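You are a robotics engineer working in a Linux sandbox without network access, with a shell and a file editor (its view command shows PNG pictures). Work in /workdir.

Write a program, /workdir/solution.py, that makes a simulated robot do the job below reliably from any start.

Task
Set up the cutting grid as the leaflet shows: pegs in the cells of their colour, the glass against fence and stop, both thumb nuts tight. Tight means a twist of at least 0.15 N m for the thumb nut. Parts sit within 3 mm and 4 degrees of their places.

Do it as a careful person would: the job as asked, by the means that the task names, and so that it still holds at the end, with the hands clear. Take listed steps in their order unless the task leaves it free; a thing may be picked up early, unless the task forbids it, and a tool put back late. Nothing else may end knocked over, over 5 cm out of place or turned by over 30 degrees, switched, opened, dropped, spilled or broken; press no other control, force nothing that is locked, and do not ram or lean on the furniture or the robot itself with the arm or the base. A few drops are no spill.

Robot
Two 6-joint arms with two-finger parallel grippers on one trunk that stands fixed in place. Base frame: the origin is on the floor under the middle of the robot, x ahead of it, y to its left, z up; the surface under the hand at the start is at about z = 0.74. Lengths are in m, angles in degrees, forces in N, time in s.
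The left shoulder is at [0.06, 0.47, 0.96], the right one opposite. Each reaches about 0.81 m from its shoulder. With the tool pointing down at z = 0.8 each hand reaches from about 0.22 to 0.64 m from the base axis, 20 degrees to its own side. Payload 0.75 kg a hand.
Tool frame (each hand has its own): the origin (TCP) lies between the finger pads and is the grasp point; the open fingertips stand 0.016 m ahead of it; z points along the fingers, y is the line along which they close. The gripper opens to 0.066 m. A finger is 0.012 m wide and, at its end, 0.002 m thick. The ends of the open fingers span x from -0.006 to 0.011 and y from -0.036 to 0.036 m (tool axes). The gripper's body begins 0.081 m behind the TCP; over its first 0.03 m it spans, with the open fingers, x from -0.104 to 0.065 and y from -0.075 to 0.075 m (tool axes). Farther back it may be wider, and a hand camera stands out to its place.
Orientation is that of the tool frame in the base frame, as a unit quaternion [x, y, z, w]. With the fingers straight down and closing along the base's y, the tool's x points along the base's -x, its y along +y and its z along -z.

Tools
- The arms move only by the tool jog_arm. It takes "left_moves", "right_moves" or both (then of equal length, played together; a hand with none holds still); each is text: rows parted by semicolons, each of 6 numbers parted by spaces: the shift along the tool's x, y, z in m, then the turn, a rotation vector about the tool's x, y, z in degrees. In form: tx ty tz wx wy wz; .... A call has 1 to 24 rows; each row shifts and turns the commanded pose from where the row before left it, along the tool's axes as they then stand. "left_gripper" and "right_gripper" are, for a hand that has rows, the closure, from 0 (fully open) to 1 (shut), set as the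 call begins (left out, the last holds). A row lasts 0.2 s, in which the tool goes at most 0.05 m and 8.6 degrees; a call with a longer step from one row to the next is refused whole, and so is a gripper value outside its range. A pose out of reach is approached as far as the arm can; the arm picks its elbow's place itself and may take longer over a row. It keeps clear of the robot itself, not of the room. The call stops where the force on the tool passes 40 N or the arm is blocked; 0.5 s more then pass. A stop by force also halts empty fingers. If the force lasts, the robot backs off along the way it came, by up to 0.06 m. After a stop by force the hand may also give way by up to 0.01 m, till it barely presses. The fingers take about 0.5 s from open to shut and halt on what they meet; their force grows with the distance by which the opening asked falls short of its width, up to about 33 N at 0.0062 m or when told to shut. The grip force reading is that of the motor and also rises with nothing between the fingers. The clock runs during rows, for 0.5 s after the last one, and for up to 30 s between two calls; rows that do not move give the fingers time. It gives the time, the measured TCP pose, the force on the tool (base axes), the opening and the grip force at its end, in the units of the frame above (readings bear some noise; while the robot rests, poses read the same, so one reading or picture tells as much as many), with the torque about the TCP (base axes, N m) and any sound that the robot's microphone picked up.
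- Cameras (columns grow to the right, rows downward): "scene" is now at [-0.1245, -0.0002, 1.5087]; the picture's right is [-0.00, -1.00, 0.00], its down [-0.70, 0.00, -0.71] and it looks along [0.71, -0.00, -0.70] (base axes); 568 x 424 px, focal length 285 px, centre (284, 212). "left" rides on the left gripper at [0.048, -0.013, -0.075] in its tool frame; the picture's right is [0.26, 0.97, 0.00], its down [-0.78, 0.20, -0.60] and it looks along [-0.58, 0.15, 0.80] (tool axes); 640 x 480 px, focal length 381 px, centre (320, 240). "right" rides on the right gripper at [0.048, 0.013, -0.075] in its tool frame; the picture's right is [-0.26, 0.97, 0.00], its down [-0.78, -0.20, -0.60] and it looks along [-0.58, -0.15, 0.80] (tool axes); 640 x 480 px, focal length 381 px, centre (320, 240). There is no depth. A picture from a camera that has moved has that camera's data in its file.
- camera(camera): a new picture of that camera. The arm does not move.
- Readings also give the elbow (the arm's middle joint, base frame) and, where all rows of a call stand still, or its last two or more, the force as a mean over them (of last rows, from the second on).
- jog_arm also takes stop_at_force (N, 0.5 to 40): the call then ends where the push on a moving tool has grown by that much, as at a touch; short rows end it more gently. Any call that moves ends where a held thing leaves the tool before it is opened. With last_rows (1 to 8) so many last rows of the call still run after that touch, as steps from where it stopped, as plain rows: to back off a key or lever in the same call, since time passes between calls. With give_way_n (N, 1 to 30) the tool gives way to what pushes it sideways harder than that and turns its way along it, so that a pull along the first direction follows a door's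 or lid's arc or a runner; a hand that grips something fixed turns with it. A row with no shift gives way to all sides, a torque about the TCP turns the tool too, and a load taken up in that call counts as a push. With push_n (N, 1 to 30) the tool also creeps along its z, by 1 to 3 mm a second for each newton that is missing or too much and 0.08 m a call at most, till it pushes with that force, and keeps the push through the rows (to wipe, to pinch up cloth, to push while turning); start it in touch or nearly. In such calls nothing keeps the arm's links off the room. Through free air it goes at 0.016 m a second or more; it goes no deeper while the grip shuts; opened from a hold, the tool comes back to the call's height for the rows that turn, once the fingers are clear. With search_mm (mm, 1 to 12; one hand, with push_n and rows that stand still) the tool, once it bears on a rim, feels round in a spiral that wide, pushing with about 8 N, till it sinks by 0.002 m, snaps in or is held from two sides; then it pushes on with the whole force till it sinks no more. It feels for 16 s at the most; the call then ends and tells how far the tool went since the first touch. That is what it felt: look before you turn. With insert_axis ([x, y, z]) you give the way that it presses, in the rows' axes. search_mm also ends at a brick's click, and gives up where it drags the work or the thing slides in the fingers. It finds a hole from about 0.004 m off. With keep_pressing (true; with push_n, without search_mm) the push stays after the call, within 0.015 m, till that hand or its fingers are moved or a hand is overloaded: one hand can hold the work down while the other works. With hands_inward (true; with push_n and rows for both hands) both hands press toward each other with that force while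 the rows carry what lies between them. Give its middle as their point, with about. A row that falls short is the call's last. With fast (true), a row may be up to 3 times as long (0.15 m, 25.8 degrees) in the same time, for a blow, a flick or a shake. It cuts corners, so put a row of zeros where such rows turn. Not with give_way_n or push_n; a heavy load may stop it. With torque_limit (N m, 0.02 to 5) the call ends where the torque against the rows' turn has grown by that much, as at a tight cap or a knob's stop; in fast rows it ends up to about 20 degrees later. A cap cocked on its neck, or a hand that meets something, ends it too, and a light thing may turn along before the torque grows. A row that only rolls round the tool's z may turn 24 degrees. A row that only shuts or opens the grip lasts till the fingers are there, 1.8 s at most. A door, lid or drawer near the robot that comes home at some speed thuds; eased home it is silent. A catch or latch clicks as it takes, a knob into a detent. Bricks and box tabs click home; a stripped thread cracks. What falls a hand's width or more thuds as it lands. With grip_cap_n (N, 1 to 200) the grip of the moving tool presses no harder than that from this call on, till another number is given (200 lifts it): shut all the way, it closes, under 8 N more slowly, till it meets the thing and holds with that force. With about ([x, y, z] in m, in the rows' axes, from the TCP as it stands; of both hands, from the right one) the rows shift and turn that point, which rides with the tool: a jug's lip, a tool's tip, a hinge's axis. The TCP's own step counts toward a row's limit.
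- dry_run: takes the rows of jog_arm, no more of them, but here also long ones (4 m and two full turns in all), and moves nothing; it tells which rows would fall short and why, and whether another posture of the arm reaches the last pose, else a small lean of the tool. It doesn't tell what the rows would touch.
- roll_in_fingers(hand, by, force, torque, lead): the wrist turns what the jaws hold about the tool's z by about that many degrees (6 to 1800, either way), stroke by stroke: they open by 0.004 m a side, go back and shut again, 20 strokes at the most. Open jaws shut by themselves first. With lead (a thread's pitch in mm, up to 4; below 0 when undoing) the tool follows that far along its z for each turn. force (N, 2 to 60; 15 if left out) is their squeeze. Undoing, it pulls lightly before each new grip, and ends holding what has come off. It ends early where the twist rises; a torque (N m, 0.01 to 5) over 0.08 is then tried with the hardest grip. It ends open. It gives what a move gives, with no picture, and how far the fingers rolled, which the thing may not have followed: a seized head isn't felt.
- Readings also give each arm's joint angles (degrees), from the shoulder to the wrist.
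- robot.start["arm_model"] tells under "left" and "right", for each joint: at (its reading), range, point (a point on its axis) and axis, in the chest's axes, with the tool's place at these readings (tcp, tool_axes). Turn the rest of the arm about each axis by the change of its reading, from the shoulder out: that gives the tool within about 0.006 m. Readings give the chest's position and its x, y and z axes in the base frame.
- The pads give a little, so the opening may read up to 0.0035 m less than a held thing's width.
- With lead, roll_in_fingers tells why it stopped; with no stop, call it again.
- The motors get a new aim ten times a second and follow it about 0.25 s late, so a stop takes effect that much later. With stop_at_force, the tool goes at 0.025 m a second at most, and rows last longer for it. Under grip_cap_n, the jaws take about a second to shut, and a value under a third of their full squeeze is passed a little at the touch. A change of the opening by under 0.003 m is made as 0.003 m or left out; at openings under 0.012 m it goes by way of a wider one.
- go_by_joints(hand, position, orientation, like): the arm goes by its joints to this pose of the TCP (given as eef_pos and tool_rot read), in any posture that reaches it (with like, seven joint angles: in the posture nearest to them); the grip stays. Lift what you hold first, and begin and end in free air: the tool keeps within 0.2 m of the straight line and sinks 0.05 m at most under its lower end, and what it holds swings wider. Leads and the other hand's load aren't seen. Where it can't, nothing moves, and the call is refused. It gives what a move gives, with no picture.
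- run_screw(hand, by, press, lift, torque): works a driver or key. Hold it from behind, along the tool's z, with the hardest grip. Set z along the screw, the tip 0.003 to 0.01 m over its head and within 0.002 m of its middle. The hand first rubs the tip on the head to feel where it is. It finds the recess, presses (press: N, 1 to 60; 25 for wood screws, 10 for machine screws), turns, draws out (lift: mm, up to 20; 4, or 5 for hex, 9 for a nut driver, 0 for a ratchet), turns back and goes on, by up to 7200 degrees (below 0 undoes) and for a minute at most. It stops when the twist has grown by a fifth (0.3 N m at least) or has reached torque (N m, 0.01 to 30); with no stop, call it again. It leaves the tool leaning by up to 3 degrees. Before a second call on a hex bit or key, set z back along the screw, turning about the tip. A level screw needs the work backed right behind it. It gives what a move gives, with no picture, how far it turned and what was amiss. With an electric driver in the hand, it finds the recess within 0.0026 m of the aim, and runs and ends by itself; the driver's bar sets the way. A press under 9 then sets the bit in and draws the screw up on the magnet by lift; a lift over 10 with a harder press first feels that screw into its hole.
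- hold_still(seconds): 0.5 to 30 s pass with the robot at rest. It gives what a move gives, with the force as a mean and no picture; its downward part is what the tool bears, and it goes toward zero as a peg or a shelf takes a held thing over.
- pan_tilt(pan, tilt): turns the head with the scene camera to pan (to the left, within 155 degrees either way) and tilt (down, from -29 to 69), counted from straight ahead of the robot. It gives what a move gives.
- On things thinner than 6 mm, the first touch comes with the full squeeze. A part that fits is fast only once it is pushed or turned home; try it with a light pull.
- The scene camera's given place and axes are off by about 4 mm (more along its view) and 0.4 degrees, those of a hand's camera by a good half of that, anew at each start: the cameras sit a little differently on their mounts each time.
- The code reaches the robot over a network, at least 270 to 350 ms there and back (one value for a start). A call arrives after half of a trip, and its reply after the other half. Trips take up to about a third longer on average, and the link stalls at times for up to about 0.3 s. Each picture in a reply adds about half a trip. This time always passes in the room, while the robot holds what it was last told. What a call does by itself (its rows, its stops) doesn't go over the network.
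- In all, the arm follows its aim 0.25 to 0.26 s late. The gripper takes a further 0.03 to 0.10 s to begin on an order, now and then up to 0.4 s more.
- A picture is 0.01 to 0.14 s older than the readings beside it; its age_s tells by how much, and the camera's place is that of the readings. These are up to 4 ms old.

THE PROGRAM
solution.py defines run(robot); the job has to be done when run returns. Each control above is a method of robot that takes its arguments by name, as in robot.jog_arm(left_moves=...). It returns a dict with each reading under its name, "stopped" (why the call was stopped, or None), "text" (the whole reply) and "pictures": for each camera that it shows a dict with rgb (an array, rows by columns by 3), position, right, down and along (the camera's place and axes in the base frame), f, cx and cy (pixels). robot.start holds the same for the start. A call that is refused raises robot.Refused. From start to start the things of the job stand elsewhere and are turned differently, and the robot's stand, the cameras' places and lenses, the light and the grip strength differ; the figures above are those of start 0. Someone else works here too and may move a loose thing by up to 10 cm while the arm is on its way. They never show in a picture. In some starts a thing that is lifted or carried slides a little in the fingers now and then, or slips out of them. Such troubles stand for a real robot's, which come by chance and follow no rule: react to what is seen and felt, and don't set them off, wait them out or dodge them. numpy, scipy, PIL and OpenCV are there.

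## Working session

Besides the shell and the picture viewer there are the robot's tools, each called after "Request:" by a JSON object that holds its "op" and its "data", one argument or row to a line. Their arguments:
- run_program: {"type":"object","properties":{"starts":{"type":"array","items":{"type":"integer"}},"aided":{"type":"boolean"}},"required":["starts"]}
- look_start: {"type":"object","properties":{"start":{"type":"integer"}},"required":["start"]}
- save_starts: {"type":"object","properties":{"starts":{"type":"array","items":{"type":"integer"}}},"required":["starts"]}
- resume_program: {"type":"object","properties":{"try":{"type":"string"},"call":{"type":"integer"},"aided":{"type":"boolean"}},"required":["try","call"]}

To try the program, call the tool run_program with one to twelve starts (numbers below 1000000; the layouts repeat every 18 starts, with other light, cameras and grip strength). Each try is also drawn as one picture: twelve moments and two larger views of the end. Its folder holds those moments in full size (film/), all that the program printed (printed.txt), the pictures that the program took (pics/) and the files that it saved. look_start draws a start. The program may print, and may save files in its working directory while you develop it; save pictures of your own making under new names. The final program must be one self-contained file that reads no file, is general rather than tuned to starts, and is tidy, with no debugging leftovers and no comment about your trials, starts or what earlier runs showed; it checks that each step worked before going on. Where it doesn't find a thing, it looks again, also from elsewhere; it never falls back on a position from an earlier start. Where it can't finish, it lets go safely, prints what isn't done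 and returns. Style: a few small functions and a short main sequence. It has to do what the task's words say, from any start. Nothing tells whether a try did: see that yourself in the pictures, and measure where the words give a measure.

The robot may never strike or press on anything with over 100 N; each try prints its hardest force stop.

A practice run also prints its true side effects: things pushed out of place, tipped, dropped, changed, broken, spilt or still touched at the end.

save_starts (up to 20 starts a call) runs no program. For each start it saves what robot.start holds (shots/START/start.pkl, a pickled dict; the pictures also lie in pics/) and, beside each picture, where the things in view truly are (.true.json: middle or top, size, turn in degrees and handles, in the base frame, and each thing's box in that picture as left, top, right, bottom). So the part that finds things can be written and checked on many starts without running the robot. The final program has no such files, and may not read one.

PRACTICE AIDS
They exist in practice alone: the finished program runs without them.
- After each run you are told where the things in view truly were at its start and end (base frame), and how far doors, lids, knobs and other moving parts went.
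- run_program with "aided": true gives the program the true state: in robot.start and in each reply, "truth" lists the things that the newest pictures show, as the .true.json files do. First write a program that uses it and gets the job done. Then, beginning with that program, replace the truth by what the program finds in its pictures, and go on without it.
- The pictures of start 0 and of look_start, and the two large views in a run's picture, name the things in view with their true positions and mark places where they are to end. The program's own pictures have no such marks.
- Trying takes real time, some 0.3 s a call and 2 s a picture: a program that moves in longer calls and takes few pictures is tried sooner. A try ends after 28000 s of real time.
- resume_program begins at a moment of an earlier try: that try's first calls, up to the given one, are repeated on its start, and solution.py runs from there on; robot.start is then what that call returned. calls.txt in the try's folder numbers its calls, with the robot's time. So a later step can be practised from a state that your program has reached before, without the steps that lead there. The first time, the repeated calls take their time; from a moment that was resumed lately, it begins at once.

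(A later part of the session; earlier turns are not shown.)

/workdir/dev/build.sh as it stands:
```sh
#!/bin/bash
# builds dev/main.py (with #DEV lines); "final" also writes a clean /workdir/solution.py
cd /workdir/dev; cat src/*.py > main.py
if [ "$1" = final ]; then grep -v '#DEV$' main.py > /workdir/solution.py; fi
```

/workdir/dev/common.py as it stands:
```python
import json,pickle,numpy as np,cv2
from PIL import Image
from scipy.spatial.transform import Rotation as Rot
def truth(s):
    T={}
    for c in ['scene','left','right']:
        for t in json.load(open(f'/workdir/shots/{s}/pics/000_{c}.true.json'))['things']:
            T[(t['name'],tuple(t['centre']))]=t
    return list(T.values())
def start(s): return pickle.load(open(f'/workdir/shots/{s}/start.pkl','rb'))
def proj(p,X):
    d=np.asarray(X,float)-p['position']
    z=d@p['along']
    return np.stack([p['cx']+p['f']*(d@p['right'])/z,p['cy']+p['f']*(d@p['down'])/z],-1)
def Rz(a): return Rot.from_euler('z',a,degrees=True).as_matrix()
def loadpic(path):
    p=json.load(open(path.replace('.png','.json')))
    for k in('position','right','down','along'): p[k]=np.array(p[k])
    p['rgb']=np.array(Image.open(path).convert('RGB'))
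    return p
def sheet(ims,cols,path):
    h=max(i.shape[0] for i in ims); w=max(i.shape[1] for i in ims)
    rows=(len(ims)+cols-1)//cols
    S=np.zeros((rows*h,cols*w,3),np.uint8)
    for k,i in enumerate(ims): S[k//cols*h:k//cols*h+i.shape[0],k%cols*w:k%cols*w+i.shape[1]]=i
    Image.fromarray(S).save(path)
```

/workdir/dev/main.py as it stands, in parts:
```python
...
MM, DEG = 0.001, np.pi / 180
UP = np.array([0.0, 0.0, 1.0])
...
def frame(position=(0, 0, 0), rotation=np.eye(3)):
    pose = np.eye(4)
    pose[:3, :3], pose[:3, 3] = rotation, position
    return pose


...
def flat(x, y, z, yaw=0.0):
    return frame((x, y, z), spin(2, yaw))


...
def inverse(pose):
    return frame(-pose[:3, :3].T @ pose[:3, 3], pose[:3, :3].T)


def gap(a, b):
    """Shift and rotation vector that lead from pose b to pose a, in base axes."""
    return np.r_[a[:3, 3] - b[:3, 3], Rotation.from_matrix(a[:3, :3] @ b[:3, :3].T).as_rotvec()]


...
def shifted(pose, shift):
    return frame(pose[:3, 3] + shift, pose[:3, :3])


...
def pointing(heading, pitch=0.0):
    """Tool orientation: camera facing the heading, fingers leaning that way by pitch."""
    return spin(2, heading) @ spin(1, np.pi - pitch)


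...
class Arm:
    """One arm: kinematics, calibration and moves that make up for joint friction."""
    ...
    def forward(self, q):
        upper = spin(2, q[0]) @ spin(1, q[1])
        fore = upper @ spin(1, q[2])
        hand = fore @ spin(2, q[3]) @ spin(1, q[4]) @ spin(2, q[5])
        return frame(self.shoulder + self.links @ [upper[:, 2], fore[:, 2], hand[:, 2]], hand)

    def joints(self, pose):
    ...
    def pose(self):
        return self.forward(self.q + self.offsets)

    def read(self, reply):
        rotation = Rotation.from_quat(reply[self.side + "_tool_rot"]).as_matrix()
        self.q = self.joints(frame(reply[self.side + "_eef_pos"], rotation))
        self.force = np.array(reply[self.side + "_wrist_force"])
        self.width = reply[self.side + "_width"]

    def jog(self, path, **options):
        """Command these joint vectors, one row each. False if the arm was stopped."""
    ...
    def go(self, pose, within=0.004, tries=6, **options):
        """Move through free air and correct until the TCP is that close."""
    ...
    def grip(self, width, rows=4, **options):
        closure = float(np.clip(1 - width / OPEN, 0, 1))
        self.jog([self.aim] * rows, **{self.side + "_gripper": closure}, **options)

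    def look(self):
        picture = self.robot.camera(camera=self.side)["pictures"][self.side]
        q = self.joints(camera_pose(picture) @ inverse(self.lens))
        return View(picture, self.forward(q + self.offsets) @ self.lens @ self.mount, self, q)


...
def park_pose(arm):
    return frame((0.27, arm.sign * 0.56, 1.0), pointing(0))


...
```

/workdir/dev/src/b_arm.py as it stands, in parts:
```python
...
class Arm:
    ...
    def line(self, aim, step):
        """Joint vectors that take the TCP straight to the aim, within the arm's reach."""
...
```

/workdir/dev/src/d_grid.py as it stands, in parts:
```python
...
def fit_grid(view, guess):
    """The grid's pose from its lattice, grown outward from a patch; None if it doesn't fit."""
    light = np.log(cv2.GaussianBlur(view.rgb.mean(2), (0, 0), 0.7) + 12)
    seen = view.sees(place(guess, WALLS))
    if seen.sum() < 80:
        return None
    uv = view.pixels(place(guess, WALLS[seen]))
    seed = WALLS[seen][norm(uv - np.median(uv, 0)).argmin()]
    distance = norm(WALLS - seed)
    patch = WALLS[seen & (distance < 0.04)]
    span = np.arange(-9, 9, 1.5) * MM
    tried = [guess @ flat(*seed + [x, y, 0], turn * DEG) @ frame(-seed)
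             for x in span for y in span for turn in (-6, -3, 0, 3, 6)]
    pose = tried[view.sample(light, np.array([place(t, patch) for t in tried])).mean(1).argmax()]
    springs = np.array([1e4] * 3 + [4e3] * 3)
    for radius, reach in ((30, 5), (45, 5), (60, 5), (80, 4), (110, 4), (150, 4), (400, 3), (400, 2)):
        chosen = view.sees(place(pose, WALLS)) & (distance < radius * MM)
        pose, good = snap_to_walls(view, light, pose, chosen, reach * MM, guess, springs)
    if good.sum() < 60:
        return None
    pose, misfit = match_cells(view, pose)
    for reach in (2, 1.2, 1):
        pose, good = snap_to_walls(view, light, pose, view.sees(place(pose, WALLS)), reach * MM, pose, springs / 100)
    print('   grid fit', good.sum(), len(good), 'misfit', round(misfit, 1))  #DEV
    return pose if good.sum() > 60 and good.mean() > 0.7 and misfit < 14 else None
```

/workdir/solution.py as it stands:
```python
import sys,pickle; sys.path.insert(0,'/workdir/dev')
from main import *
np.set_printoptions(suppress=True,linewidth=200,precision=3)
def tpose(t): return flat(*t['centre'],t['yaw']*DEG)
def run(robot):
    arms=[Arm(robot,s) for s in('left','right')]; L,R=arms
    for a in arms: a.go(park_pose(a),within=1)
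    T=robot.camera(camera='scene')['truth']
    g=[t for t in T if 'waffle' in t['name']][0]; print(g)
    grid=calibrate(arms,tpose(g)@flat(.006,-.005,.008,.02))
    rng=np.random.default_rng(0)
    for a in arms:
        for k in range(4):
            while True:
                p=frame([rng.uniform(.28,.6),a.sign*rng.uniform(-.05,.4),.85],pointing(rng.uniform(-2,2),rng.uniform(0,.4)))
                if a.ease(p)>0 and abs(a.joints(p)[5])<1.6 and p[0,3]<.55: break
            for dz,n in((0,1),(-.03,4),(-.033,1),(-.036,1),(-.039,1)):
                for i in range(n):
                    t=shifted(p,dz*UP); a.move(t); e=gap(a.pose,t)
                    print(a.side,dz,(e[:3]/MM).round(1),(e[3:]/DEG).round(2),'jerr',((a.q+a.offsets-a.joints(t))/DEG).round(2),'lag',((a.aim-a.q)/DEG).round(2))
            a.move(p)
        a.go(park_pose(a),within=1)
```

```bash
cd /workdir; ls runs/005_start0 runs/005_start0/pics runs/003_start0/pics runs/002_start1/pics| head -120; cat runs/005_start0/solution.py; cat dev/lib0.py | head -80
```

```text
runs/002_start1/pics:
000_left.json
000_left.png
000_right.json
000_right.png
000_scene.json
000_scene.png

runs/003_start0/pics:
000_left.json
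000_left.png
000_right.json
000_right.png
000_scene.json
000_scene.png
003_scene.json
003_scene.png
005_left.json
005_left.png
007_left.json
007_left.png
010_left.json
010_left.png
012_left.json
012_left.png
014_left.json
014_left.png
017_left.json
017_left.png
019_left.json
019_left.png
022_left.json
022_left.png
024_left.json
024_left.png
026_left.json
026_left.png
029_left.json
029_left.png
031_right.json
031_right.png
033_right.json
033_right.png
036_right.json
036_right.png

runs/005_start0:
calls.txt
film
film.png
log.pkl
pics
printed.txt
solution.py

runs/005_start0/pics:
000_left.json
000_left.png
000_right.json
000_right.png
000_scene.json
000_scene.png
003_scene.json
003_scene.png
004_scene.json
004_scene.png
007_left.json
007_left.png
012_left.json
012_left.png
017_left.json
017_left.png
022_left.json
022_left.png
025_scene.json
025_scene.png
028_left.json
028_left.png
033_left.json
033_left.png
038_left.json
038_left.png
043_left.json
043_left.png
046_scene.json
046_scene.png
049_left.json
049_left.png
054_left.json
054_left.png
059_left.json
059_left.png
064_left.json
064_left.png
068_scene.json
068_scene.png
071_right.json
071_right.png
076_right.json
076_right.png
081_right.json
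081_right.png
086_right.json
086_right.png
090_scene.json
090_scene.png
093_left.json
093_left.png
098_left.json
098_left.png
103_left.json
103_left.png
108_left.json
108_left.png
111_scene.json
111_scene.png
114_right.json
114_right.png
119_right.json
119_right.png
import sys; sys.path.insert(0,'/workdir/dev')
from lib0 import *
def run(robot):
    b=Bot(robot)
    park={'left':[0.3,0.45,1.0],'right':[0.3,-0.45,1.0]}
    for h in SH: b.go(h,park[h],ori())
    b.pic('scene'); T=b.truth
    for t in T:
        if 'waffle' in t['name'] or 'leaflet' in t['name'] or 'rest' in t['name']: continue
        h='left' if t['centre'][1]>0 else 'right'
        b.pic('scene'); t=min([u for u in b.truth if u['name']==t['name']] or [t],key=lambda u:np.linalg.norm(np.subtract(u['centre'],t['centre'])))
        c=np.array(t['centre']); out=np.degrees(np.arctan2(*(c-SH[h])[1::-1]))
        heads=sorted([(t['yaw']+k*45-out+180)%360-180 for k in range(8)],key=abs)[:4]
        for hd in sorted(heads):
            hd+=out; d=np.array([np.cos(np.radians(hd)),np.sin(np.radians(hd)),0])
            p=c-0.055*d; p[2]=0.797; R=ori(hd,28)
            if reach(h,p,R)>0.59: continue
            b.go(h,p+[0,0,.05],R); b.go(h,p,R); b.pic(h,t['name']); b.go(h,p+[0,0,.05],R)
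        b.go(h,c*[1,1,0]+[-.03,0,.9],ori())
    b.go('right',park['right'],ori())
    h='left'; R=ori(-45)
    b.go(h,[0.42,0.24,0.85],R,left_gripper=1); b.go(h,[0.42,0.235,0.762],R)
    for i in range(9):
        b.go(h,[0.42,0.225-0.01*i,0.762],R,step=.005,stop_at_force=30)
        if b.r['stopped']: break
    b.pic('left','push')
    p,R=pose(b.r,h); b.go(h,b.cmd[h][0]+[0,0.01,.1],R)
    b.save()
import numpy as np, pickle
from scipy.spatial.transform import Rotation as Rot
DOWN = np.array([[-1.,0,0],[0,1,0],[0,0,-1]])
def pose(r,h): return np.array(r[h+'_eef_pos']), Rot.from_quat(r[h+'_tool_rot']).as_matrix()
def ori(head=0,pitch=0,roll=0):
    return Rot.from_euler('ZYX',[head,-pitch,roll],degrees=True).as_matrix()@DOWN
SH={'left':np.array([.06,.47,.96]),'right':np.array([.06,-.47,.96])}
def reach(h,p,R): return np.linalg.norm(np.array(p)-0.2*R[:,2]-SH[h])
class Bot:
    def __init__(s,robot):
        s.robot=robot; s.r=robot.start; s.log=[]; s.cmd={h:pose(s.r,h) for h in SH}
    def rows(s,h,p,R,step=0.04,turn=8):
        p0,R0=s.cmd[h]; p=np.array(p,float)
        rv=Rot.from_matrix(R0.T@R).as_rotvec()
        n=int(max(np.linalg.norm(p-p0)/step,np.degrees(np.linalg.norm(rv))/turn))+1
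        s.cmd[h]=(p,R)
        return [' '.join('%.6f'%v for v in [*((R0@Rot.from_rotvec(rv*i/n).as_matrix()).T@(p-p0)/n),*np.degrees(rv/n)]) for i in range(n)]
    def jog(s,h,rows,**k):
        for i in range(0,len(rows),24):
            s.r=s.robot.jog_arm(**{h+'_moves':';'.join(rows[i:i+24])},**k)
        s.log.append(('jog',h,s.cmd[h],{a:b for a,b in s.r.items() if a!='pictures'}))
        return s.r
    def show(s,h,tag=''):
        p,R=s.cmd[h]; pm,Rm=pose(s.r,h)
        print(tag,h,'t',s.r['t'],np.round(p,4),'err',np.round((pm-p)*1000,1),np.round(np.degrees(Rot.from_matrix(Rm@R.T).as_rotvec()),2),'F',s.r[h+'_wrist_force'],'w',s.r[h+'_width'],s.r['stopped'] or '')
    def go(s,h,p,R,step=0.04,quiet=False,**k):
        if reach(h,p,R)>0.597: print('too far',h,p,round(reach(h,p,R),3)); return None
        s.jog(h,s.rows(h,p,R,step),**k)
        if not quiet: s.show(h)
        return s.r
    def pic(s,c,tag=''):
        r=s.robot.camera(camera=c)
        s.log.append(('pic',c,tag,r['pictures'][c],{a:b for a,b in s.r.items() if a!='pictures'},r.get('truth')))
        s.truth=r.get('truth'); return r
    def save(s): pickle.dump(s.log,open('log.pkl','wb'))
```

```bash
cd /workdir; python -c "
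import sys; sys.path.insert(0,'dev')
from common import *
L=pickle.load(open('runs/005_start0/log.pkl','rb'))
ims=[]
for e in L:
    if e[0]=='pic' and e[1]!='scene':
        im=e[3]['rgb'][60:400,120:520].copy()
        cv2.putText(im,str(len(ims))+' '+e[2],(5,15),0,.5,(255,255,0))
        ims.append(im)
print(len(ims))
sheet(ims[::2][:16],4,'dev/v.png')
"
```

```text
32
```

View /workdir/dev/v.png

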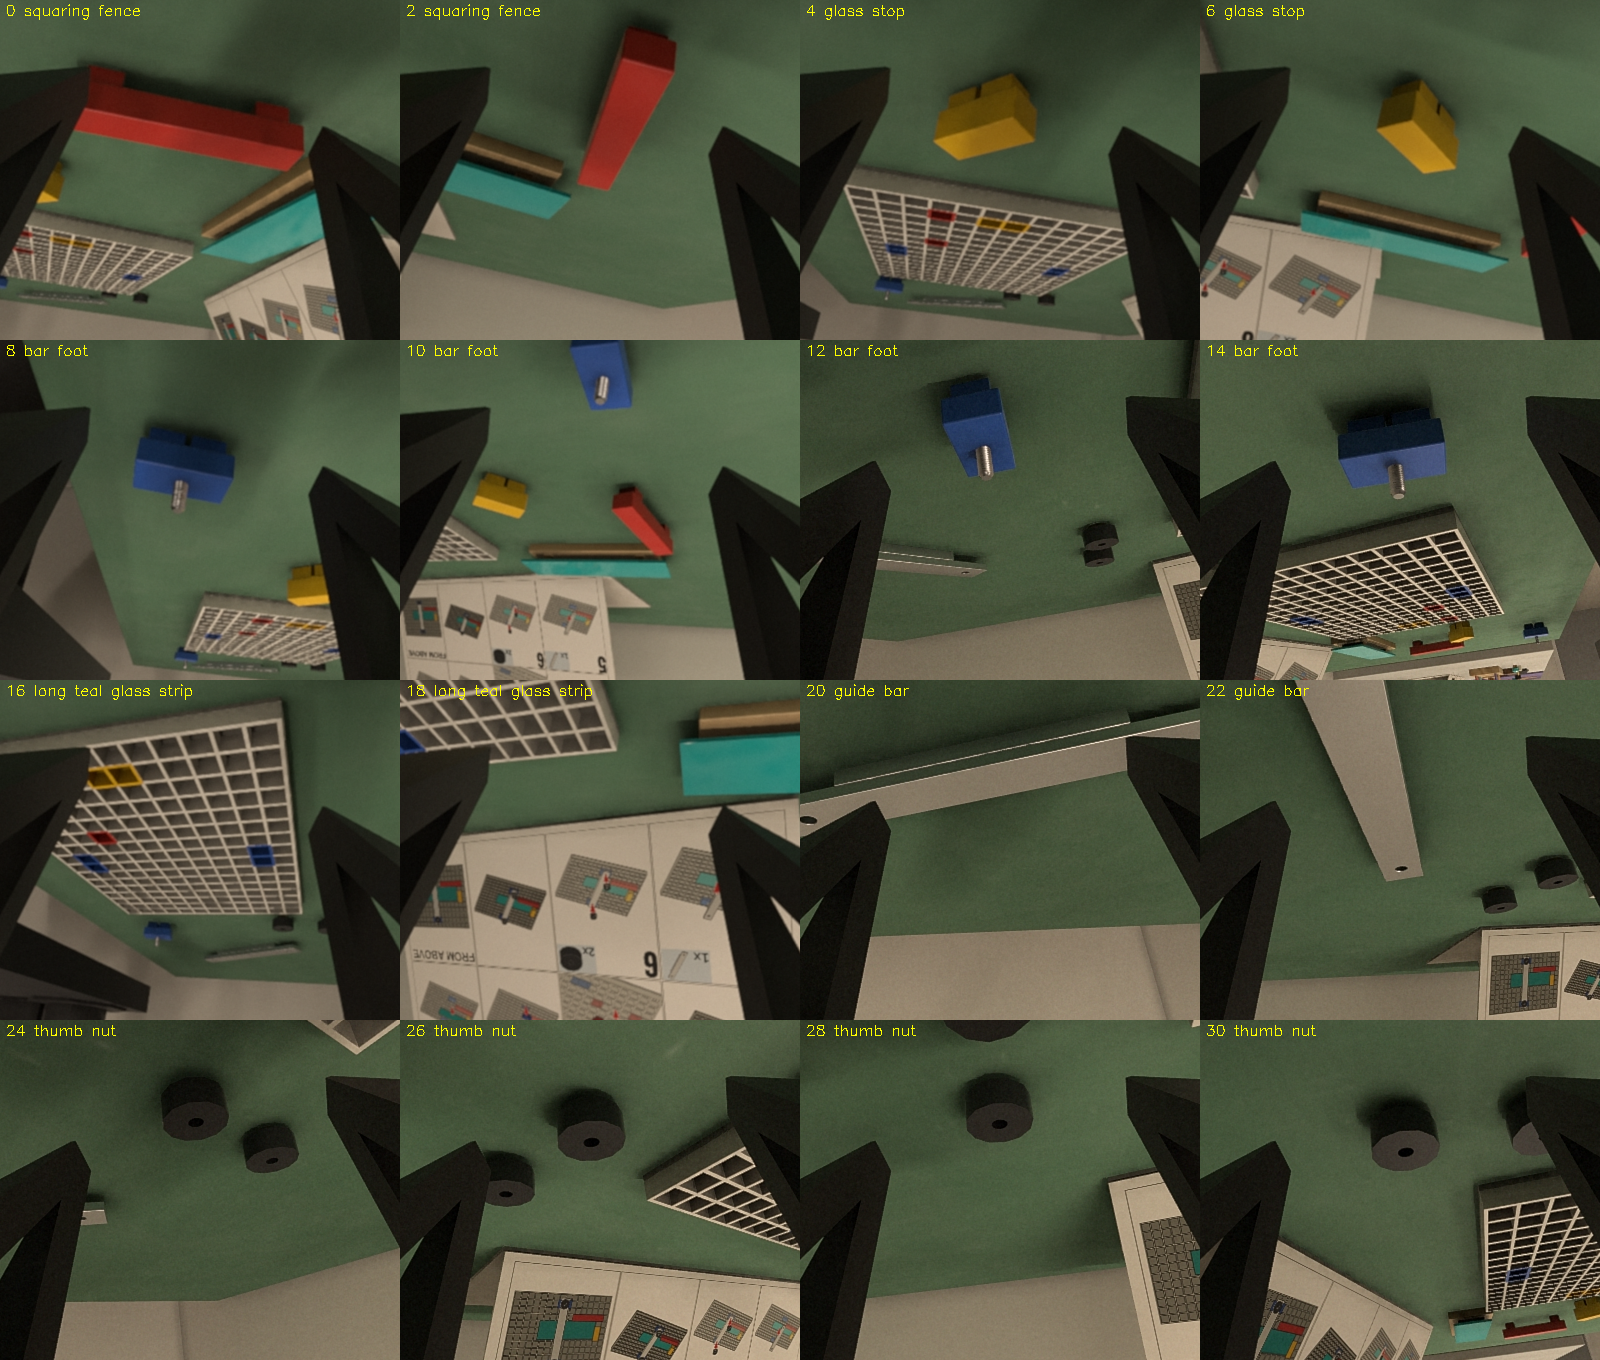

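```bash
cd /workdir; cat > solution.py <<'EOF'
import sys,pickle; sys.path.insert(0,'/workdir/dev')
from main import *
np.set_printoptions(suppress=True,linewidth=200,precision=3)
def absolute(a,pose):
    r=a.robot.go_by_joints(hand=a.side,position=pose[:3,3].tolist(),orientation=Rotation.from_matrix(pose[:3,:3]).as_quat().tolist())
    a.read(r); a.aim=a.joints(pose); print(r['text']); return r
def run(robot):
    arms=[Arm(robot,s) for s in('left','right')]; L,R=arms
    print(robot.start['arm_model']['left'])
    R.go(park_pose(R),within=1)
    log=[]
    for p in ([.40,.08,.85],[.33,.33,.83]):
        absolute(L,frame(p,pointing(-0.5,0)))
        print('lag',(L.aim-L.q)/DEG)
        L.read(robot.hold_still(seconds=5)); print('lag after 5s',(L.aim-L.q)/DEG)
        L.jog([L.aim]); print('lag after zero row',(L.aim-L.q)/DEG)
        q0=L.aim.copy(); sc=np.array([.06,.25,.15,.08,.08,.08])*DEG
        seq=list(range(1,11))+list(range(9,-11,-1))+list(range(-9,11))+[7,4,1,-2,-5,-8,-11,-14,-4,6,16,0]
        for k in seq:
            L.jog([q0+k*sc]); log.append((L.aim.copy(),L.q.copy(),L.force))
        L.read(robot.hold_still(seconds=5)); print('creep',(L.q-log[-1][1])/DEG)
    pics=[]
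    for a in arms:
        a.go(frame((.45,a.sign*.3,1.0),pointing(0,50*DEG)),within=1)
        for w in (.066,.05,.04,.028,.018,.008,0):
            a.grip(w,rows=6); p=robot.camera(camera=a.side)['pictures'][a.side]; pics.append((a.side,a.width,p,a.lens))
    pickle.dump((log,pics),open('log.pkl','wb'))
EOF
cd dev; ./build.sh
```

```text
(no output)
```

Request:
{"op": "run_program", "data": {
  "starts": [0]
}}

```text
start 0: the program crashed; ended at 75 s after 66 calls; force stops 0; side effects: none; picture: runs/011_start0/film.png
truly, at the start (base frame, m): waffle cutting grid middle [0.442, 0.059, 0.748], turned -89.0 degrees; squaring fence middle [0.465, 0.409, 0.752], turned 10.0 degrees; glass stop middle [0.401, 0.3, 0.753], turned 136.0 degrees; bar foot middle [0.291, 0.423, 0.757], turned 175.0 degrees; bar foot middle [0.347, -0.175, 0.757], turned -10.0 degrees; long teal glass strip middle [0.567, 0.329, 0.759], turned -92.0 degrees; guide bar middle [0.464, -0.308, 0.747], turned -58.0 degrees; thumb nut middle [0.53, -0.143, 0.748], turned -130.0 degrees; thumb nut middle [0.587, -0.15, 0.748], turned -90.0 degrees; strip rest middle [0.567, 0.329, 0.749], turned -92.0 degrees
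truly, at the end (base frame, m): waffle cutting grid middle [0.442, 0.059, 0.748], turned -89.0 degrees; squaring fence middle [0.465, 0.409, 0.752], turned 10.0 degrees; glass stop middle [0.401, 0.3, 0.753], turned 136.0 degrees; bar foot middle [0.291, 0.423, 0.757], turned 175.0 degrees; bar foot middle [0.347, -0.175, 0.757], turned -10.0 degrees; long teal glass strip middle [0.567, 0.329, 0.759], turned -92.0 degrees; guide bar middle [0.464, -0.308, 0.747], turned -58.0 degrees; thumb nut middle [0.53, -0.143, 0.748], turned -130.0 degrees; thumb nut middle [0.587, -0.15, 0.748], turned -90.0 degrees; strip rest middle [0.567, 0.329, 0.749], turned -92.0 degrees; cutting grid leaflet middle [0.749, 0.125, 0.873], turned -81.0 degrees
{'at': [53.11, 23.02, 0.0, 63.56, 0.0, 94.29, 53.02], 'range': [[-175.0, 175.0], [-104.0, 70.0], [0.0, 0.0], [2.0, 178.0], [-175.0, 175.0], [-105.0, 126.0], [-175.0, 175.0]], 'point': [[0.06, 0.47, -0.048], [0.06, 0.47, 0.0], [0.06, 0.47, 0.0], [0.1633, 0.3323, 0.2528], [0.2832, 0.1726, 0.2647], [0.3431, 0.0928, 0.2707], [0.3421, 0.0941, 0.166]], 'axis': [[0.0, 0.0, -1.0], [0.7998, 0.6002, 0.0], [0.0, 0.0, 0.0], [0.7998, 0.6002, 0.0], [-0.5992, 0.7984, -0.0596], [0.7998, 0.6003, 0.0001], [0.0091, -0.0123, 0.9999]], 'slides': [False, False, False, False, False, False, False], 'tcp': [0.3413, 0.0953, 0.071], 'tool_axes': [[-1.0, 0.0007, 0.0083], [0.0008, 0.9999, 0.0123], [-0.0083, 0.0123, -0.9999]]}
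t: 6.2
left_eef_pos: [0.3982, 0.0801, 0.8486]
left_tool_rot: [0.245, 0.969, 0.002, -0.003]
left_wrist_force: [2.5, -2.8, 4.2]
left_ft_torque: [0.13, 0.07, -0.01]
left_width: 0.066
left_gripper_force: 0.1
left_joint angles: [49.1, 39.4, 0.0, 71.2, 0.0, 69.8, 20.7]
left_elbow: [0.2149, 0.291, 1.1539]
right_eef_pos: [0.2691, -0.5582, 0.9987]
right_tool_rot: [-0.001, 1.0, 0.009, 0.004]
right_wrist_force: [6.1, -1.9, 1.9]
right_ft_torque: [0.12, 0.28, 0.0]
right_width: 0.066
right_gripper_force: 0.1
right_joint angles: [-23.8, -23.9, 0.0, 125.4, 1.1, 78.4, -24.2]
right_elbow: [-0.0012, -0.4431, 1.2581]
chest position: [0.0, 0.0002, 0.9598]
chest axes: [[1.0, 0.0, 0.0], [0.0, 1.0, 0.0], [0.0, 0.0, 1.0]]
head pan, tilt: [-0.1, 44.6]
lag [ 0.14  -0.144 -0.022  0.009 -0.248  0.406]
lag after 5s [ 0.078 -0.318 -0.273 -0.021  0.018  0.494]
lag after zero row [ 0.079 -0.305 -0.338 -0.021  0.07   0.495]
Traceback (most recent call last):
  File "solution.py", line 20, in run
    L.jog([q0+k*sc]); log.append((L.aim.copy(),L.q.copy(),L.force))
    ~~~~~^^^^^^^^^^^
  File "/workdir/dev/main.py", line 152, in jog
    reply = self.robot.jog_arm(**{self.side + "_moves": ";".join(rows[first:first + 24])}, **options)
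Refused: row 1 steps farther than a row can; nothing moved
```

```bash
cd /workdir; sed -i 's/L.jog(\[q0+k\*sc\])/L.jog(L.line(q0+k*sc,.03))/' solution.py
```

```text
(no output)
```

Request:
{"op": "run_program", "data": {
  "starts": [0],
  "aided": true
}}

```text
start 0: the program ran to its end; ended at 213 s after 165 calls; force stops 0; side effects: none; picture: runs/012_start0/film.png
truly, at the start (base frame, m): waffle cutting grid middle [0.442, 0.059, 0.748], turned -89.0 degrees; squaring fence middle [0.465, 0.409, 0.752], turned 10.0 degrees; glass stop middle [0.401, 0.3, 0.753], turned 136.0 degrees; bar foot middle [0.291, 0.423, 0.757], turned 175.0 degrees; bar foot middle [0.347, -0.175, 0.757], turned -10.0 degrees; long teal glass strip middle [0.567, 0.329, 0.759], turned -92.0 degrees; guide bar middle [0.464, -0.308, 0.747], turned -58.0 degrees; thumb nut middle [0.53, -0.143, 0.748], turned -130.0 degrees; thumb nut middle [0.587, -0.15, 0.748], turned -90.0 degrees; strip rest middle [0.567, 0.329, 0.749], turned -92.0 degrees
truly, at the end (base frame, m): waffle cutting grid middle [0.442, 0.059, 0.748], turned -89.0 degrees; squaring fence middle [0.465, 0.409, 0.752], turned 10.0 degrees; glass stop middle [0.401, 0.3, 0.753], turned 136.0 degrees; bar foot middle [0.291, 0.423, 0.757], turned 175.0 degrees; bar foot middle [0.347, -0.175, 0.757], turned -10.0 degrees; long teal glass strip middle [0.567, 0.329, 0.759], turned -92.0 degrees; guide bar middle [0.464, -0.308, 0.747], turned -58.0 degrees; thumb nut middle [0.53, -0.143, 0.748], turned -130.0 degrees; thumb nut middle [0.587, -0.15, 0.748], turned -90.0 degrees; strip rest middle [0.567, 0.329, 0.749], turned -92.0 degrees; cutting grid leaflet middle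 [0.749, 0.125, 0.873], turned -81.0 degrees
[2.0, 178.0], [-175.0, 175.0], [-105.0, 126.0], [-175.0, 175.0]], 'point': [[0.06, 0.47, -0.048], [0.06, 0.47, 0.0], [0.06, 0.47, 0.0], [0.1633, 0.3323, 0.2528], [0.2832, 0.1726, 0.2647], [0.3431, 0.0928, 0.2707], [0.3421, 0.0941, 0.166]], 'axis': [[0.0, 0.0, -1.0], [0.7998, 0.6002, 0.0], [0.0, 0.0, 0.0], [0.7998, 0.6002, 0.0], [-0.5992, 0.7984, -0.0596], [0.7998, 0.6003, 0.0001], [0.0091, -0.0123, 0.9999]], 'slides': [False, False, False, False, False, False, False], 'tcp': [0.3413, 0.0953, 0.071], 'tool_axes': [[-1.0, 0.0007, 0.0083], [0.0008, 0.9999, 0.0123], [-0.0083, 0.0123, -0.9999]]}
t: 6.2
left_eef_pos: [0.3982, 0.0798, 0.8486]
left_tool_rot: [0.244, 0.97, 0.003, -0.003]
left_wrist_force: [2.4, -2.8, 4.2]
left_ft_torque: [0.12, 0.07, -0.01]
left_width: 0.066
left_gripper_force: 0.1
left_joint angles: [49.1, 39.5, 0.0, 71.0, 0.0, 69.9, 20.9]
left_elbow: [0.2149, 0.291, 1.1539]
right_eef_pos: [0.269, -0.5592, 0.9983]
right_tool_rot: [0.002, 1.0, 0.008, 0.003]
right_wrist_force: [6.6, -3.1, 1.1]
right_ft_torque: [0.06, 0.19, 0.03]
right_width: 0.066
right_gripper_force: 0.1
right_joint angles: [-24.0, -23.7, 0.0, 125.4, 1.0, 78.4, -24.0]
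right_elbow: [-0.0011, -0.443, 1.2589]
chest position: [0.0, 0.0002, 0.9598]
chest axes: [[1.0, 0.0, 0.0], [0.0, 1.0, 0.0], [0.0, 0.0, 1.0]]
head pan, tilt: [-0.1, 44.6]
lag [ 0.198 -0.236  0.149 -0.09  -0.391  0.637]
lag after 5s [ 0.136 -0.243 -0.452 -0.091  0.216  0.438]
lag after zero row [ 0.104 -0.31  -0.37  -0.022  0.107  0.381]
creep [-0.119 -0.161 -0.344  0.066 -0.002 -0.144]
t: 84.4
left_eef_pos: [0.3263, 0.3305, 0.8209]
left_tool_rot: [0.247, 0.969, 0.004, -0.017]
left_wrist_force: [8.8, -5.0, -3.9]
left_ft_torque: [0.06, 0.17, 0.08]
left_width: 0.066
left_gripper_force: 0.1
left_joint angles: [27.7, 9.7, 0.0, 128.9, 0.0, 43.4, -1.0]
left_elbow: [0.157, 0.4191, 1.246]
right_eef_pos: [0.2681, -0.5587, 0.9998]
right_tool_rot: [0.002, 1.0, 0.006, 0.009]
right_wrist_force: [1.5, -0.6, 0.4]
right_ft_torque: [0.0, 0.03, -0.01]
right_width: 0.066
right_gripper_force: 0.0
right_joint angles: [-24.0, -24.5, 0.0, 125.7, 1.0, 78.3, -24.0]
right_elbow: [-0.004, -0.441, 1.258]
chest position: [0.0, 0.0002, 0.9598]
chest axes: [[1.0, 0.0, 0.0], [0.0, 1.0, 0.0], [0.0, 0.0, 1.0]]
head pan, tilt: [-0.1, 44.6]
lag [ 0.237 -1.939  0.323  0.007 -0.384  0.279]
lag after 5s [ 0.183 -1.728  0.029 -0.034 -0.19   0.255]
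lag after zero row [ 0.166 -1.722  0.019 -0.035 -0.186  0.239]
creep [-0.029 -0.192 -0.315 -0.144 -0.104 -0.061]
```

```bash
cd /workdir; python -c "import matplotlib; print(matplotlib.__version__)"; cat > dev/plot.py <<'EOF'
import numpy as np,cv2
def plot(series,w=520,h=300,title=''):
    im=np.full((h,w,3),255,np.uint8)
    xs=np.concatenate([np.asarray(s[0],float) for s in series]); ys=np.concatenate([np.asarray(s[1],float) for s in series])
    x0,x1,y0,y1=xs.min(),xs.max()+1e-9,ys.min(),ys.max()+1e-9
    P=lambda x,y:(int(40+(x-x0)/(x1-x0)*(w-50)),int(h-20-(y-y0)/(y1-y0)*(h-40)))
    cols=[(255,0,0),(0,0,255),(0,150,0),(200,120,0),(150,0,150),(0,150,150)]
    for y in np.linspace(y0,y1,5): cv2.line(im,P(x0,y),P(x1,y),(225,225,225)); cv2.putText(im,'%.2f'%y,(0,P(x0,y)[1]),0,.35,(0,0,0))
    for x in np.linspace(x0,x1,5): cv2.putText(im,'%.2f'%x,(P(x,y0)[0]-15,h-5),0,.35,(0,0,0))
    for s,c in zip(series,cols):
        p=[P(x,y) for x,y in zip(*s)]
        for a,b in zip(p,p[1:]): cv2.line(im,a,b,c,1,cv2.LINE_AA)
        for a in p: cv2.circle(im,a,2,c,-1)
    cv2.putText(im,title,(50,12),0,.45,(0,0,0))
    return im
EOF
python -c "
import sys; sys.path.insert(0,'dev')
from common import *; from plot import plot
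log,pics=pickle.load(open('runs/012_start0/log.pkl','rb'))
A=np.degrees([l[0] for l in log]); Q=np.degrees([l[1] for l in log]); n=len(A)//2
ims=[]
for s in (slice(0,n),slice(n,2*n)):
  for j in range(6):
    a,q=A[s,j],Q[s,j]; ims.append(plot([(range(n),a-a[-1]),(range(n),q-a[-1])],title='joint %d'%j))
sheet(ims,3,'dev/v.png')
"
```

```text
Traceback (most recent call last):
  File "<string>", line 1, in <module>
    import matplotlib; print(matplotlib.__version__)
    ^^^^^^^^^^^^^^^^^
ModuleNotFoundError: No module named 'matplotlib'
```

View /workdir/dev/v.png

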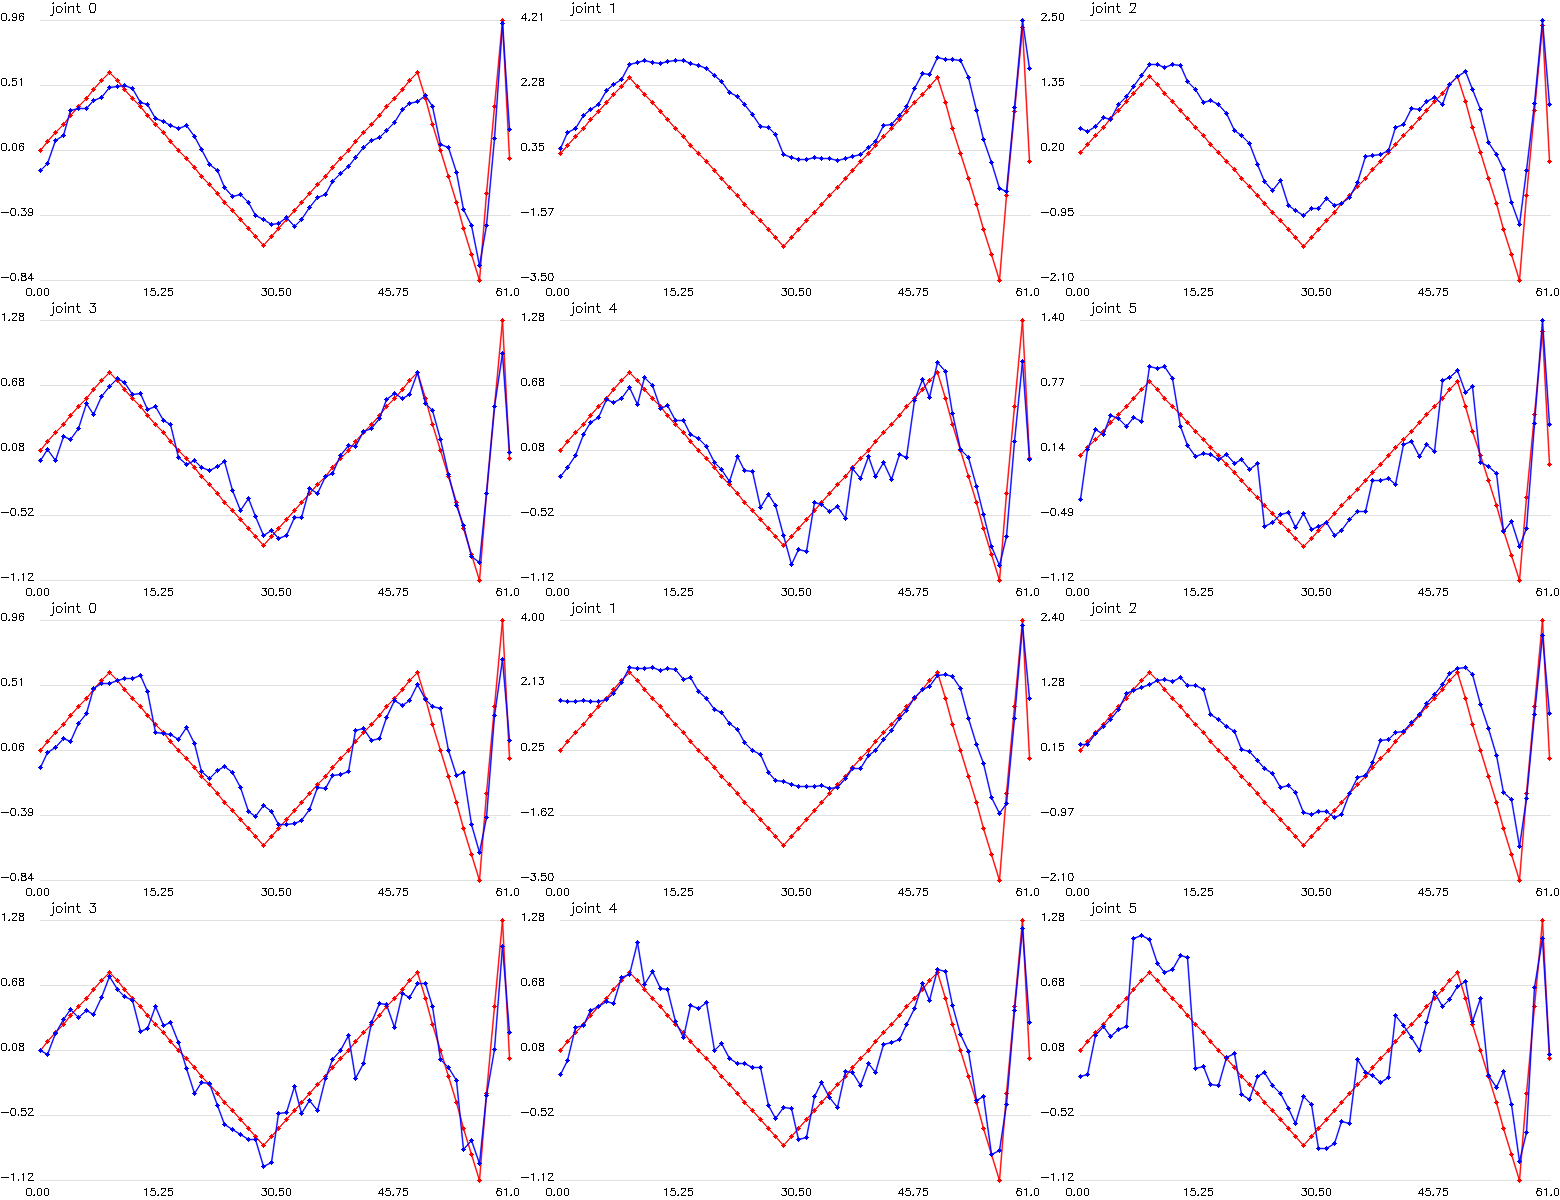

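```bash
cd /workdir; python -c "
import sys; sys.path.insert(0,'dev')
from common import *
log,pics=pickle.load(open('runs/012_start0/log.pkl','rb'))
ims=[]
for s,w,p,l in pics:
    im=np.clip(p['rgb'].astype(float)*1.6,0,255).astype(np.uint8); cv2.putText(im,'%s %.4f'%(s,w),(5,15),0,.6,(255,255,0)); ims.append(cv2.resize(im,None,fx=.6,fy=.6,interpolation=cv2.INTER_AREA))
sheet(ims[:7]+ims[7:14:3]+ims[11:12]+ims[12:13],4,'dev/v.png')
print({k:v for k,v in pics[0][2].items() if k!='rgb'})
"
cat > solution.py <<'EOF'
import sys,pickle; sys.path.insert(0,'/workdir/dev')
from main import *
np.set_printoptions(suppress=True,linewidth=200,precision=3)
def absolute(a,pose):
    r=a.robot.go_by_joints(hand=a.side,position=pose[:3,3].tolist(),orientation=Rotation.from_matrix(pose[:3,:3]).as_quat().tolist())
    a.read(r); a.aim=a.joints(pose); return r
def run(robot):
    arms=[Arm(robot,s) for s in('left','right')]; L,R=arms
    R.go(park_pose(R),within=1)
    P=frame([.44,.06,.82],pointing(-0.5,0))
    r=absolute(L,P); print({k:v for k,v in r.items() if k.startswith('left')})
    first=None
    def show(tag):
        nonlocal first
        v=L.look(); 
        g=fit_grid(v,flat(.442,.059,.756,-89*DEG)) if first is None else fit_grid(v,first[0])
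        if first is None: first=(g,v.camera)
        cam=first[0]@inverse(g)@v.camera
        e=gap(L.forward(L.q),P); c=gap(v.tool,P); t=gap(cam@inverse(L.lens),P)
        print(tag,'read',(e[:3]/MM).round(2),(e[3:]/DEG).round(2),'cam',(c[:3]/MM).round(2),(c[3:]/DEG).round(2),'seen',(t[:3]/MM).round(2),(t[3:]/DEG).round(2))
    for i in range(6): L.read(robot.hold_still(seconds=.5)); show('hold')
    for i in range(6): L.jog([L.aim]); show('zero')
    for i in range(8): L.jog([L.aim+[0,0,0,0,0,.05*DEG]]); show('roll')
    for i in range(8): L.jog([L.joints(shifted(L.forward(L.aim),-.0005*UP))]); show('down')
EOF
sed -i 's/ and misfit < 14 else None/ and misfit < 60 else None/' dev/src/d_grid.py; dev/build.sh
```

```text
{'position': array([0.3609, 0.2858, 1.0078]), 'right': array([-0.1617,  0.9682, -0.1905]), 'down': array([0.0518, 0.2011, 0.9782]), 'along': array([ 0.9855,  0.1484, -0.0826]), 'f': 380.6, 'cx': 320.0, 'cy': 240.0, 'age_s': 0.056}
```

Request:
{"op": "run_program", "data": {
  "starts": [0],
  "aided": true
}}

```text
start 0: the program ran to its end; ended at 53 s after 58 calls; force stops 0; side effects: none; picture: runs/013_start0/film.png
truly, at the start (base frame, m): waffle cutting grid middle [0.442, 0.059, 0.748], turned -89.0 degrees; squaring fence middle [0.465, 0.409, 0.752], turned 10.0 degrees; glass stop middle [0.401, 0.3, 0.753], turned 136.0 degrees; bar foot middle [0.291, 0.423, 0.757], turned 175.0 degrees; bar foot middle [0.347, -0.175, 0.757], turned -10.0 degrees; long teal glass strip middle [0.567, 0.329, 0.759], turned -92.0 degrees; guide bar middle [0.464, -0.308, 0.747], turned -58.0 degrees; thumb nut middle [0.53, -0.143, 0.748], turned -130.0 degrees; thumb nut middle [0.587, -0.15, 0.748], turned -90.0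 degrees; strip rest middle [0.567, 0.329, 0.749], turned -92.0 degrees
truly, at the end (base frame, m): waffle cutting grid middle [0.442, 0.059, 0.748], turned -89.0 degrees; squaring fence middle [0.465, 0.409, 0.752], turned 10.0 degrees; glass stop middle [0.401, 0.3, 0.753], turned 136.0 degrees; bar foot middle [0.291, 0.423, 0.757], turned 175.0 degrees; bar foot middle [0.347, -0.175, 0.757], turned -10.0 degrees; long teal glass strip middle [0.567, 0.329, 0.759], turned -92.0 degrees; guide bar middle [0.464, -0.308, 0.747], turned -58.0 degrees; thumb nut middle [0.53, -0.143, 0.748], turned -130.0 degrees; thumb nut middle [0.587, -0.15, 0.748], turned -90.0 degrees; strip rest middle [0.567, 0.329, 0.749], turned -92.0 degrees; cutting grid leaflet middle [0.749, 0.125, 0.873], turned -81.0 degrees
] [0.89 0.72 0.05] cam [-2.71  2.07 -9.63] [0.88 0.81 0.11] seen [-2.65  1.9  -9.51] [0.87 0.82 0.1 ]
   grid fit 530 565 misfit 1.0
roll read [-2.6  2.5 -9.8] [0.89 0.72 0.05] cam [-2.72  2.08 -9.73] [0.89 0.82 0.11] seen [-2.66  1.93 -9.64] [0.89 0.83 0.1 ]
   grid fit 528 559 misfit 1.0
roll read [-2.6  2.6 -9.9] [0.89 0.72 0.05] cam [-2.74  2.2  -9.95] [0.9  0.83 0.11] seen [-2.67  1.97 -9.78] [0.9  0.83 0.1 ]
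   grid fit 532 573 misfit 1.0
roll read [ -2.7   2.6 -10.1] [0.92 0.83 0.05] cam [ -2.75   2.21 -10.16] [0.91 0.84 0.11] seen [-2.68  2.   -9.9 ] [0.91 0.85 0.1 ]
   grid fit 521 546 misfit 1.0
roll read [ -2.7   2.6 -10.3] [0.92 0.83 0.05] cam [ -2.76   2.23 -10.26] [0.92 0.85 0.11] seen [ -2.68   2.04 -10.03] [0.92 0.86 0.1 ]
   grid fit 524 557 misfit 1.0
roll read [ -2.7   2.7 -10.4] [0.92 0.83 0.05] cam [ -2.77   2.34 -10.37] [0.93 0.85 0.11] seen [ -2.7    2.07 -10.15] [0.93 0.86 0.09]
   grid fit 536 563 misfit 1.0
roll read [ -2.2   2.2 -10.6] [ 0.67  0.77 -0.17] cam [ -2.35   2.06 -10.55] [ 0.81  0.73 -0.16] seen [ -2.28   1.64 -10.38] [ 0.78  0.73 -0.17]
   grid fit 532 556 misfit 1.0
down read [ -2.7   2.1 -10.7] [ 0.86  0.61 -0.17] cam [ -2.49   2.21 -10.87] [ 0.85  0.75 -0.16] seen [ -2.42   1.81 -10.71] [ 0.81  0.75 -0.18]
   grid fit 538 564 misfit 1.0
down read [ -2.8   2.3 -11. ] [ 0.92  0.83 -0.17] cam [ -2.62   1.99 -10.79] [ 0.85  0.77 -0.18] seen [ -2.5    1.9  -10.95] [ 0.84  0.78 -0.18]
   grid fit 528 549 misfit 1.0
down read [ -2.5   2.  -11.2] [ 0.78  0.75 -0.17] cam [ -2.42   1.8  -11.02] [ 0.78  0.7  -0.18] seen [ -2.26   1.67 -11.18] [ 0.76  0.7  -0.18]
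   grid fit 537 573 misfit 1.0
down read [ -2.5   2.3 -11.5] [ 0.78  0.75 -0.17] cam [ -2.44   1.82 -11.23] [ 0.79  0.71 -0.18] seen [ -2.33   1.74 -11.45] [ 0.78  0.71 -0.18]
   grid fit 532 563 misfit 1.0
down read [ -2.5   2.4 -11.8] [ 0.89  0.72 -0.31] cam [ -2.45   1.84 -11.74] [ 0.81  0.72 -0.17] seen [ -2.38   1.82 -11.68] [ 0.79  0.73 -0.19]
   grid fit 526 555 misfit 1.0
down read [ -2.2   1.9 -12.2] [ 0.75  0.64 -0.31] cam [ -2.04   1.65 -12.14] [ 0.7   0.63 -0.24] seen [ -2.09   1.55 -12.01] [ 0.69  0.63 -0.26]
   grid fit 523 544 misfit 1.0
down read [ -2.3   2.1 -12.6] [ 0.75  0.64 -0.31] cam [ -2.18   1.9  -12.47] [ 0.74  0.66 -0.24] seen [ -2.2    1.79 -12.38] [ 0.73  0.67 -0.26]
   grid fit 527 552 misfit 1.0
down read [ -2.4   2.5 -12.8] [ 0.75  0.64 -0.31] cam [ -2.18   2.13 -12.48] [ 0.76  0.66 -0.23] seen [ -2.2    1.92 -12.7 ] [ 0.73  0.67 -0.27]
```

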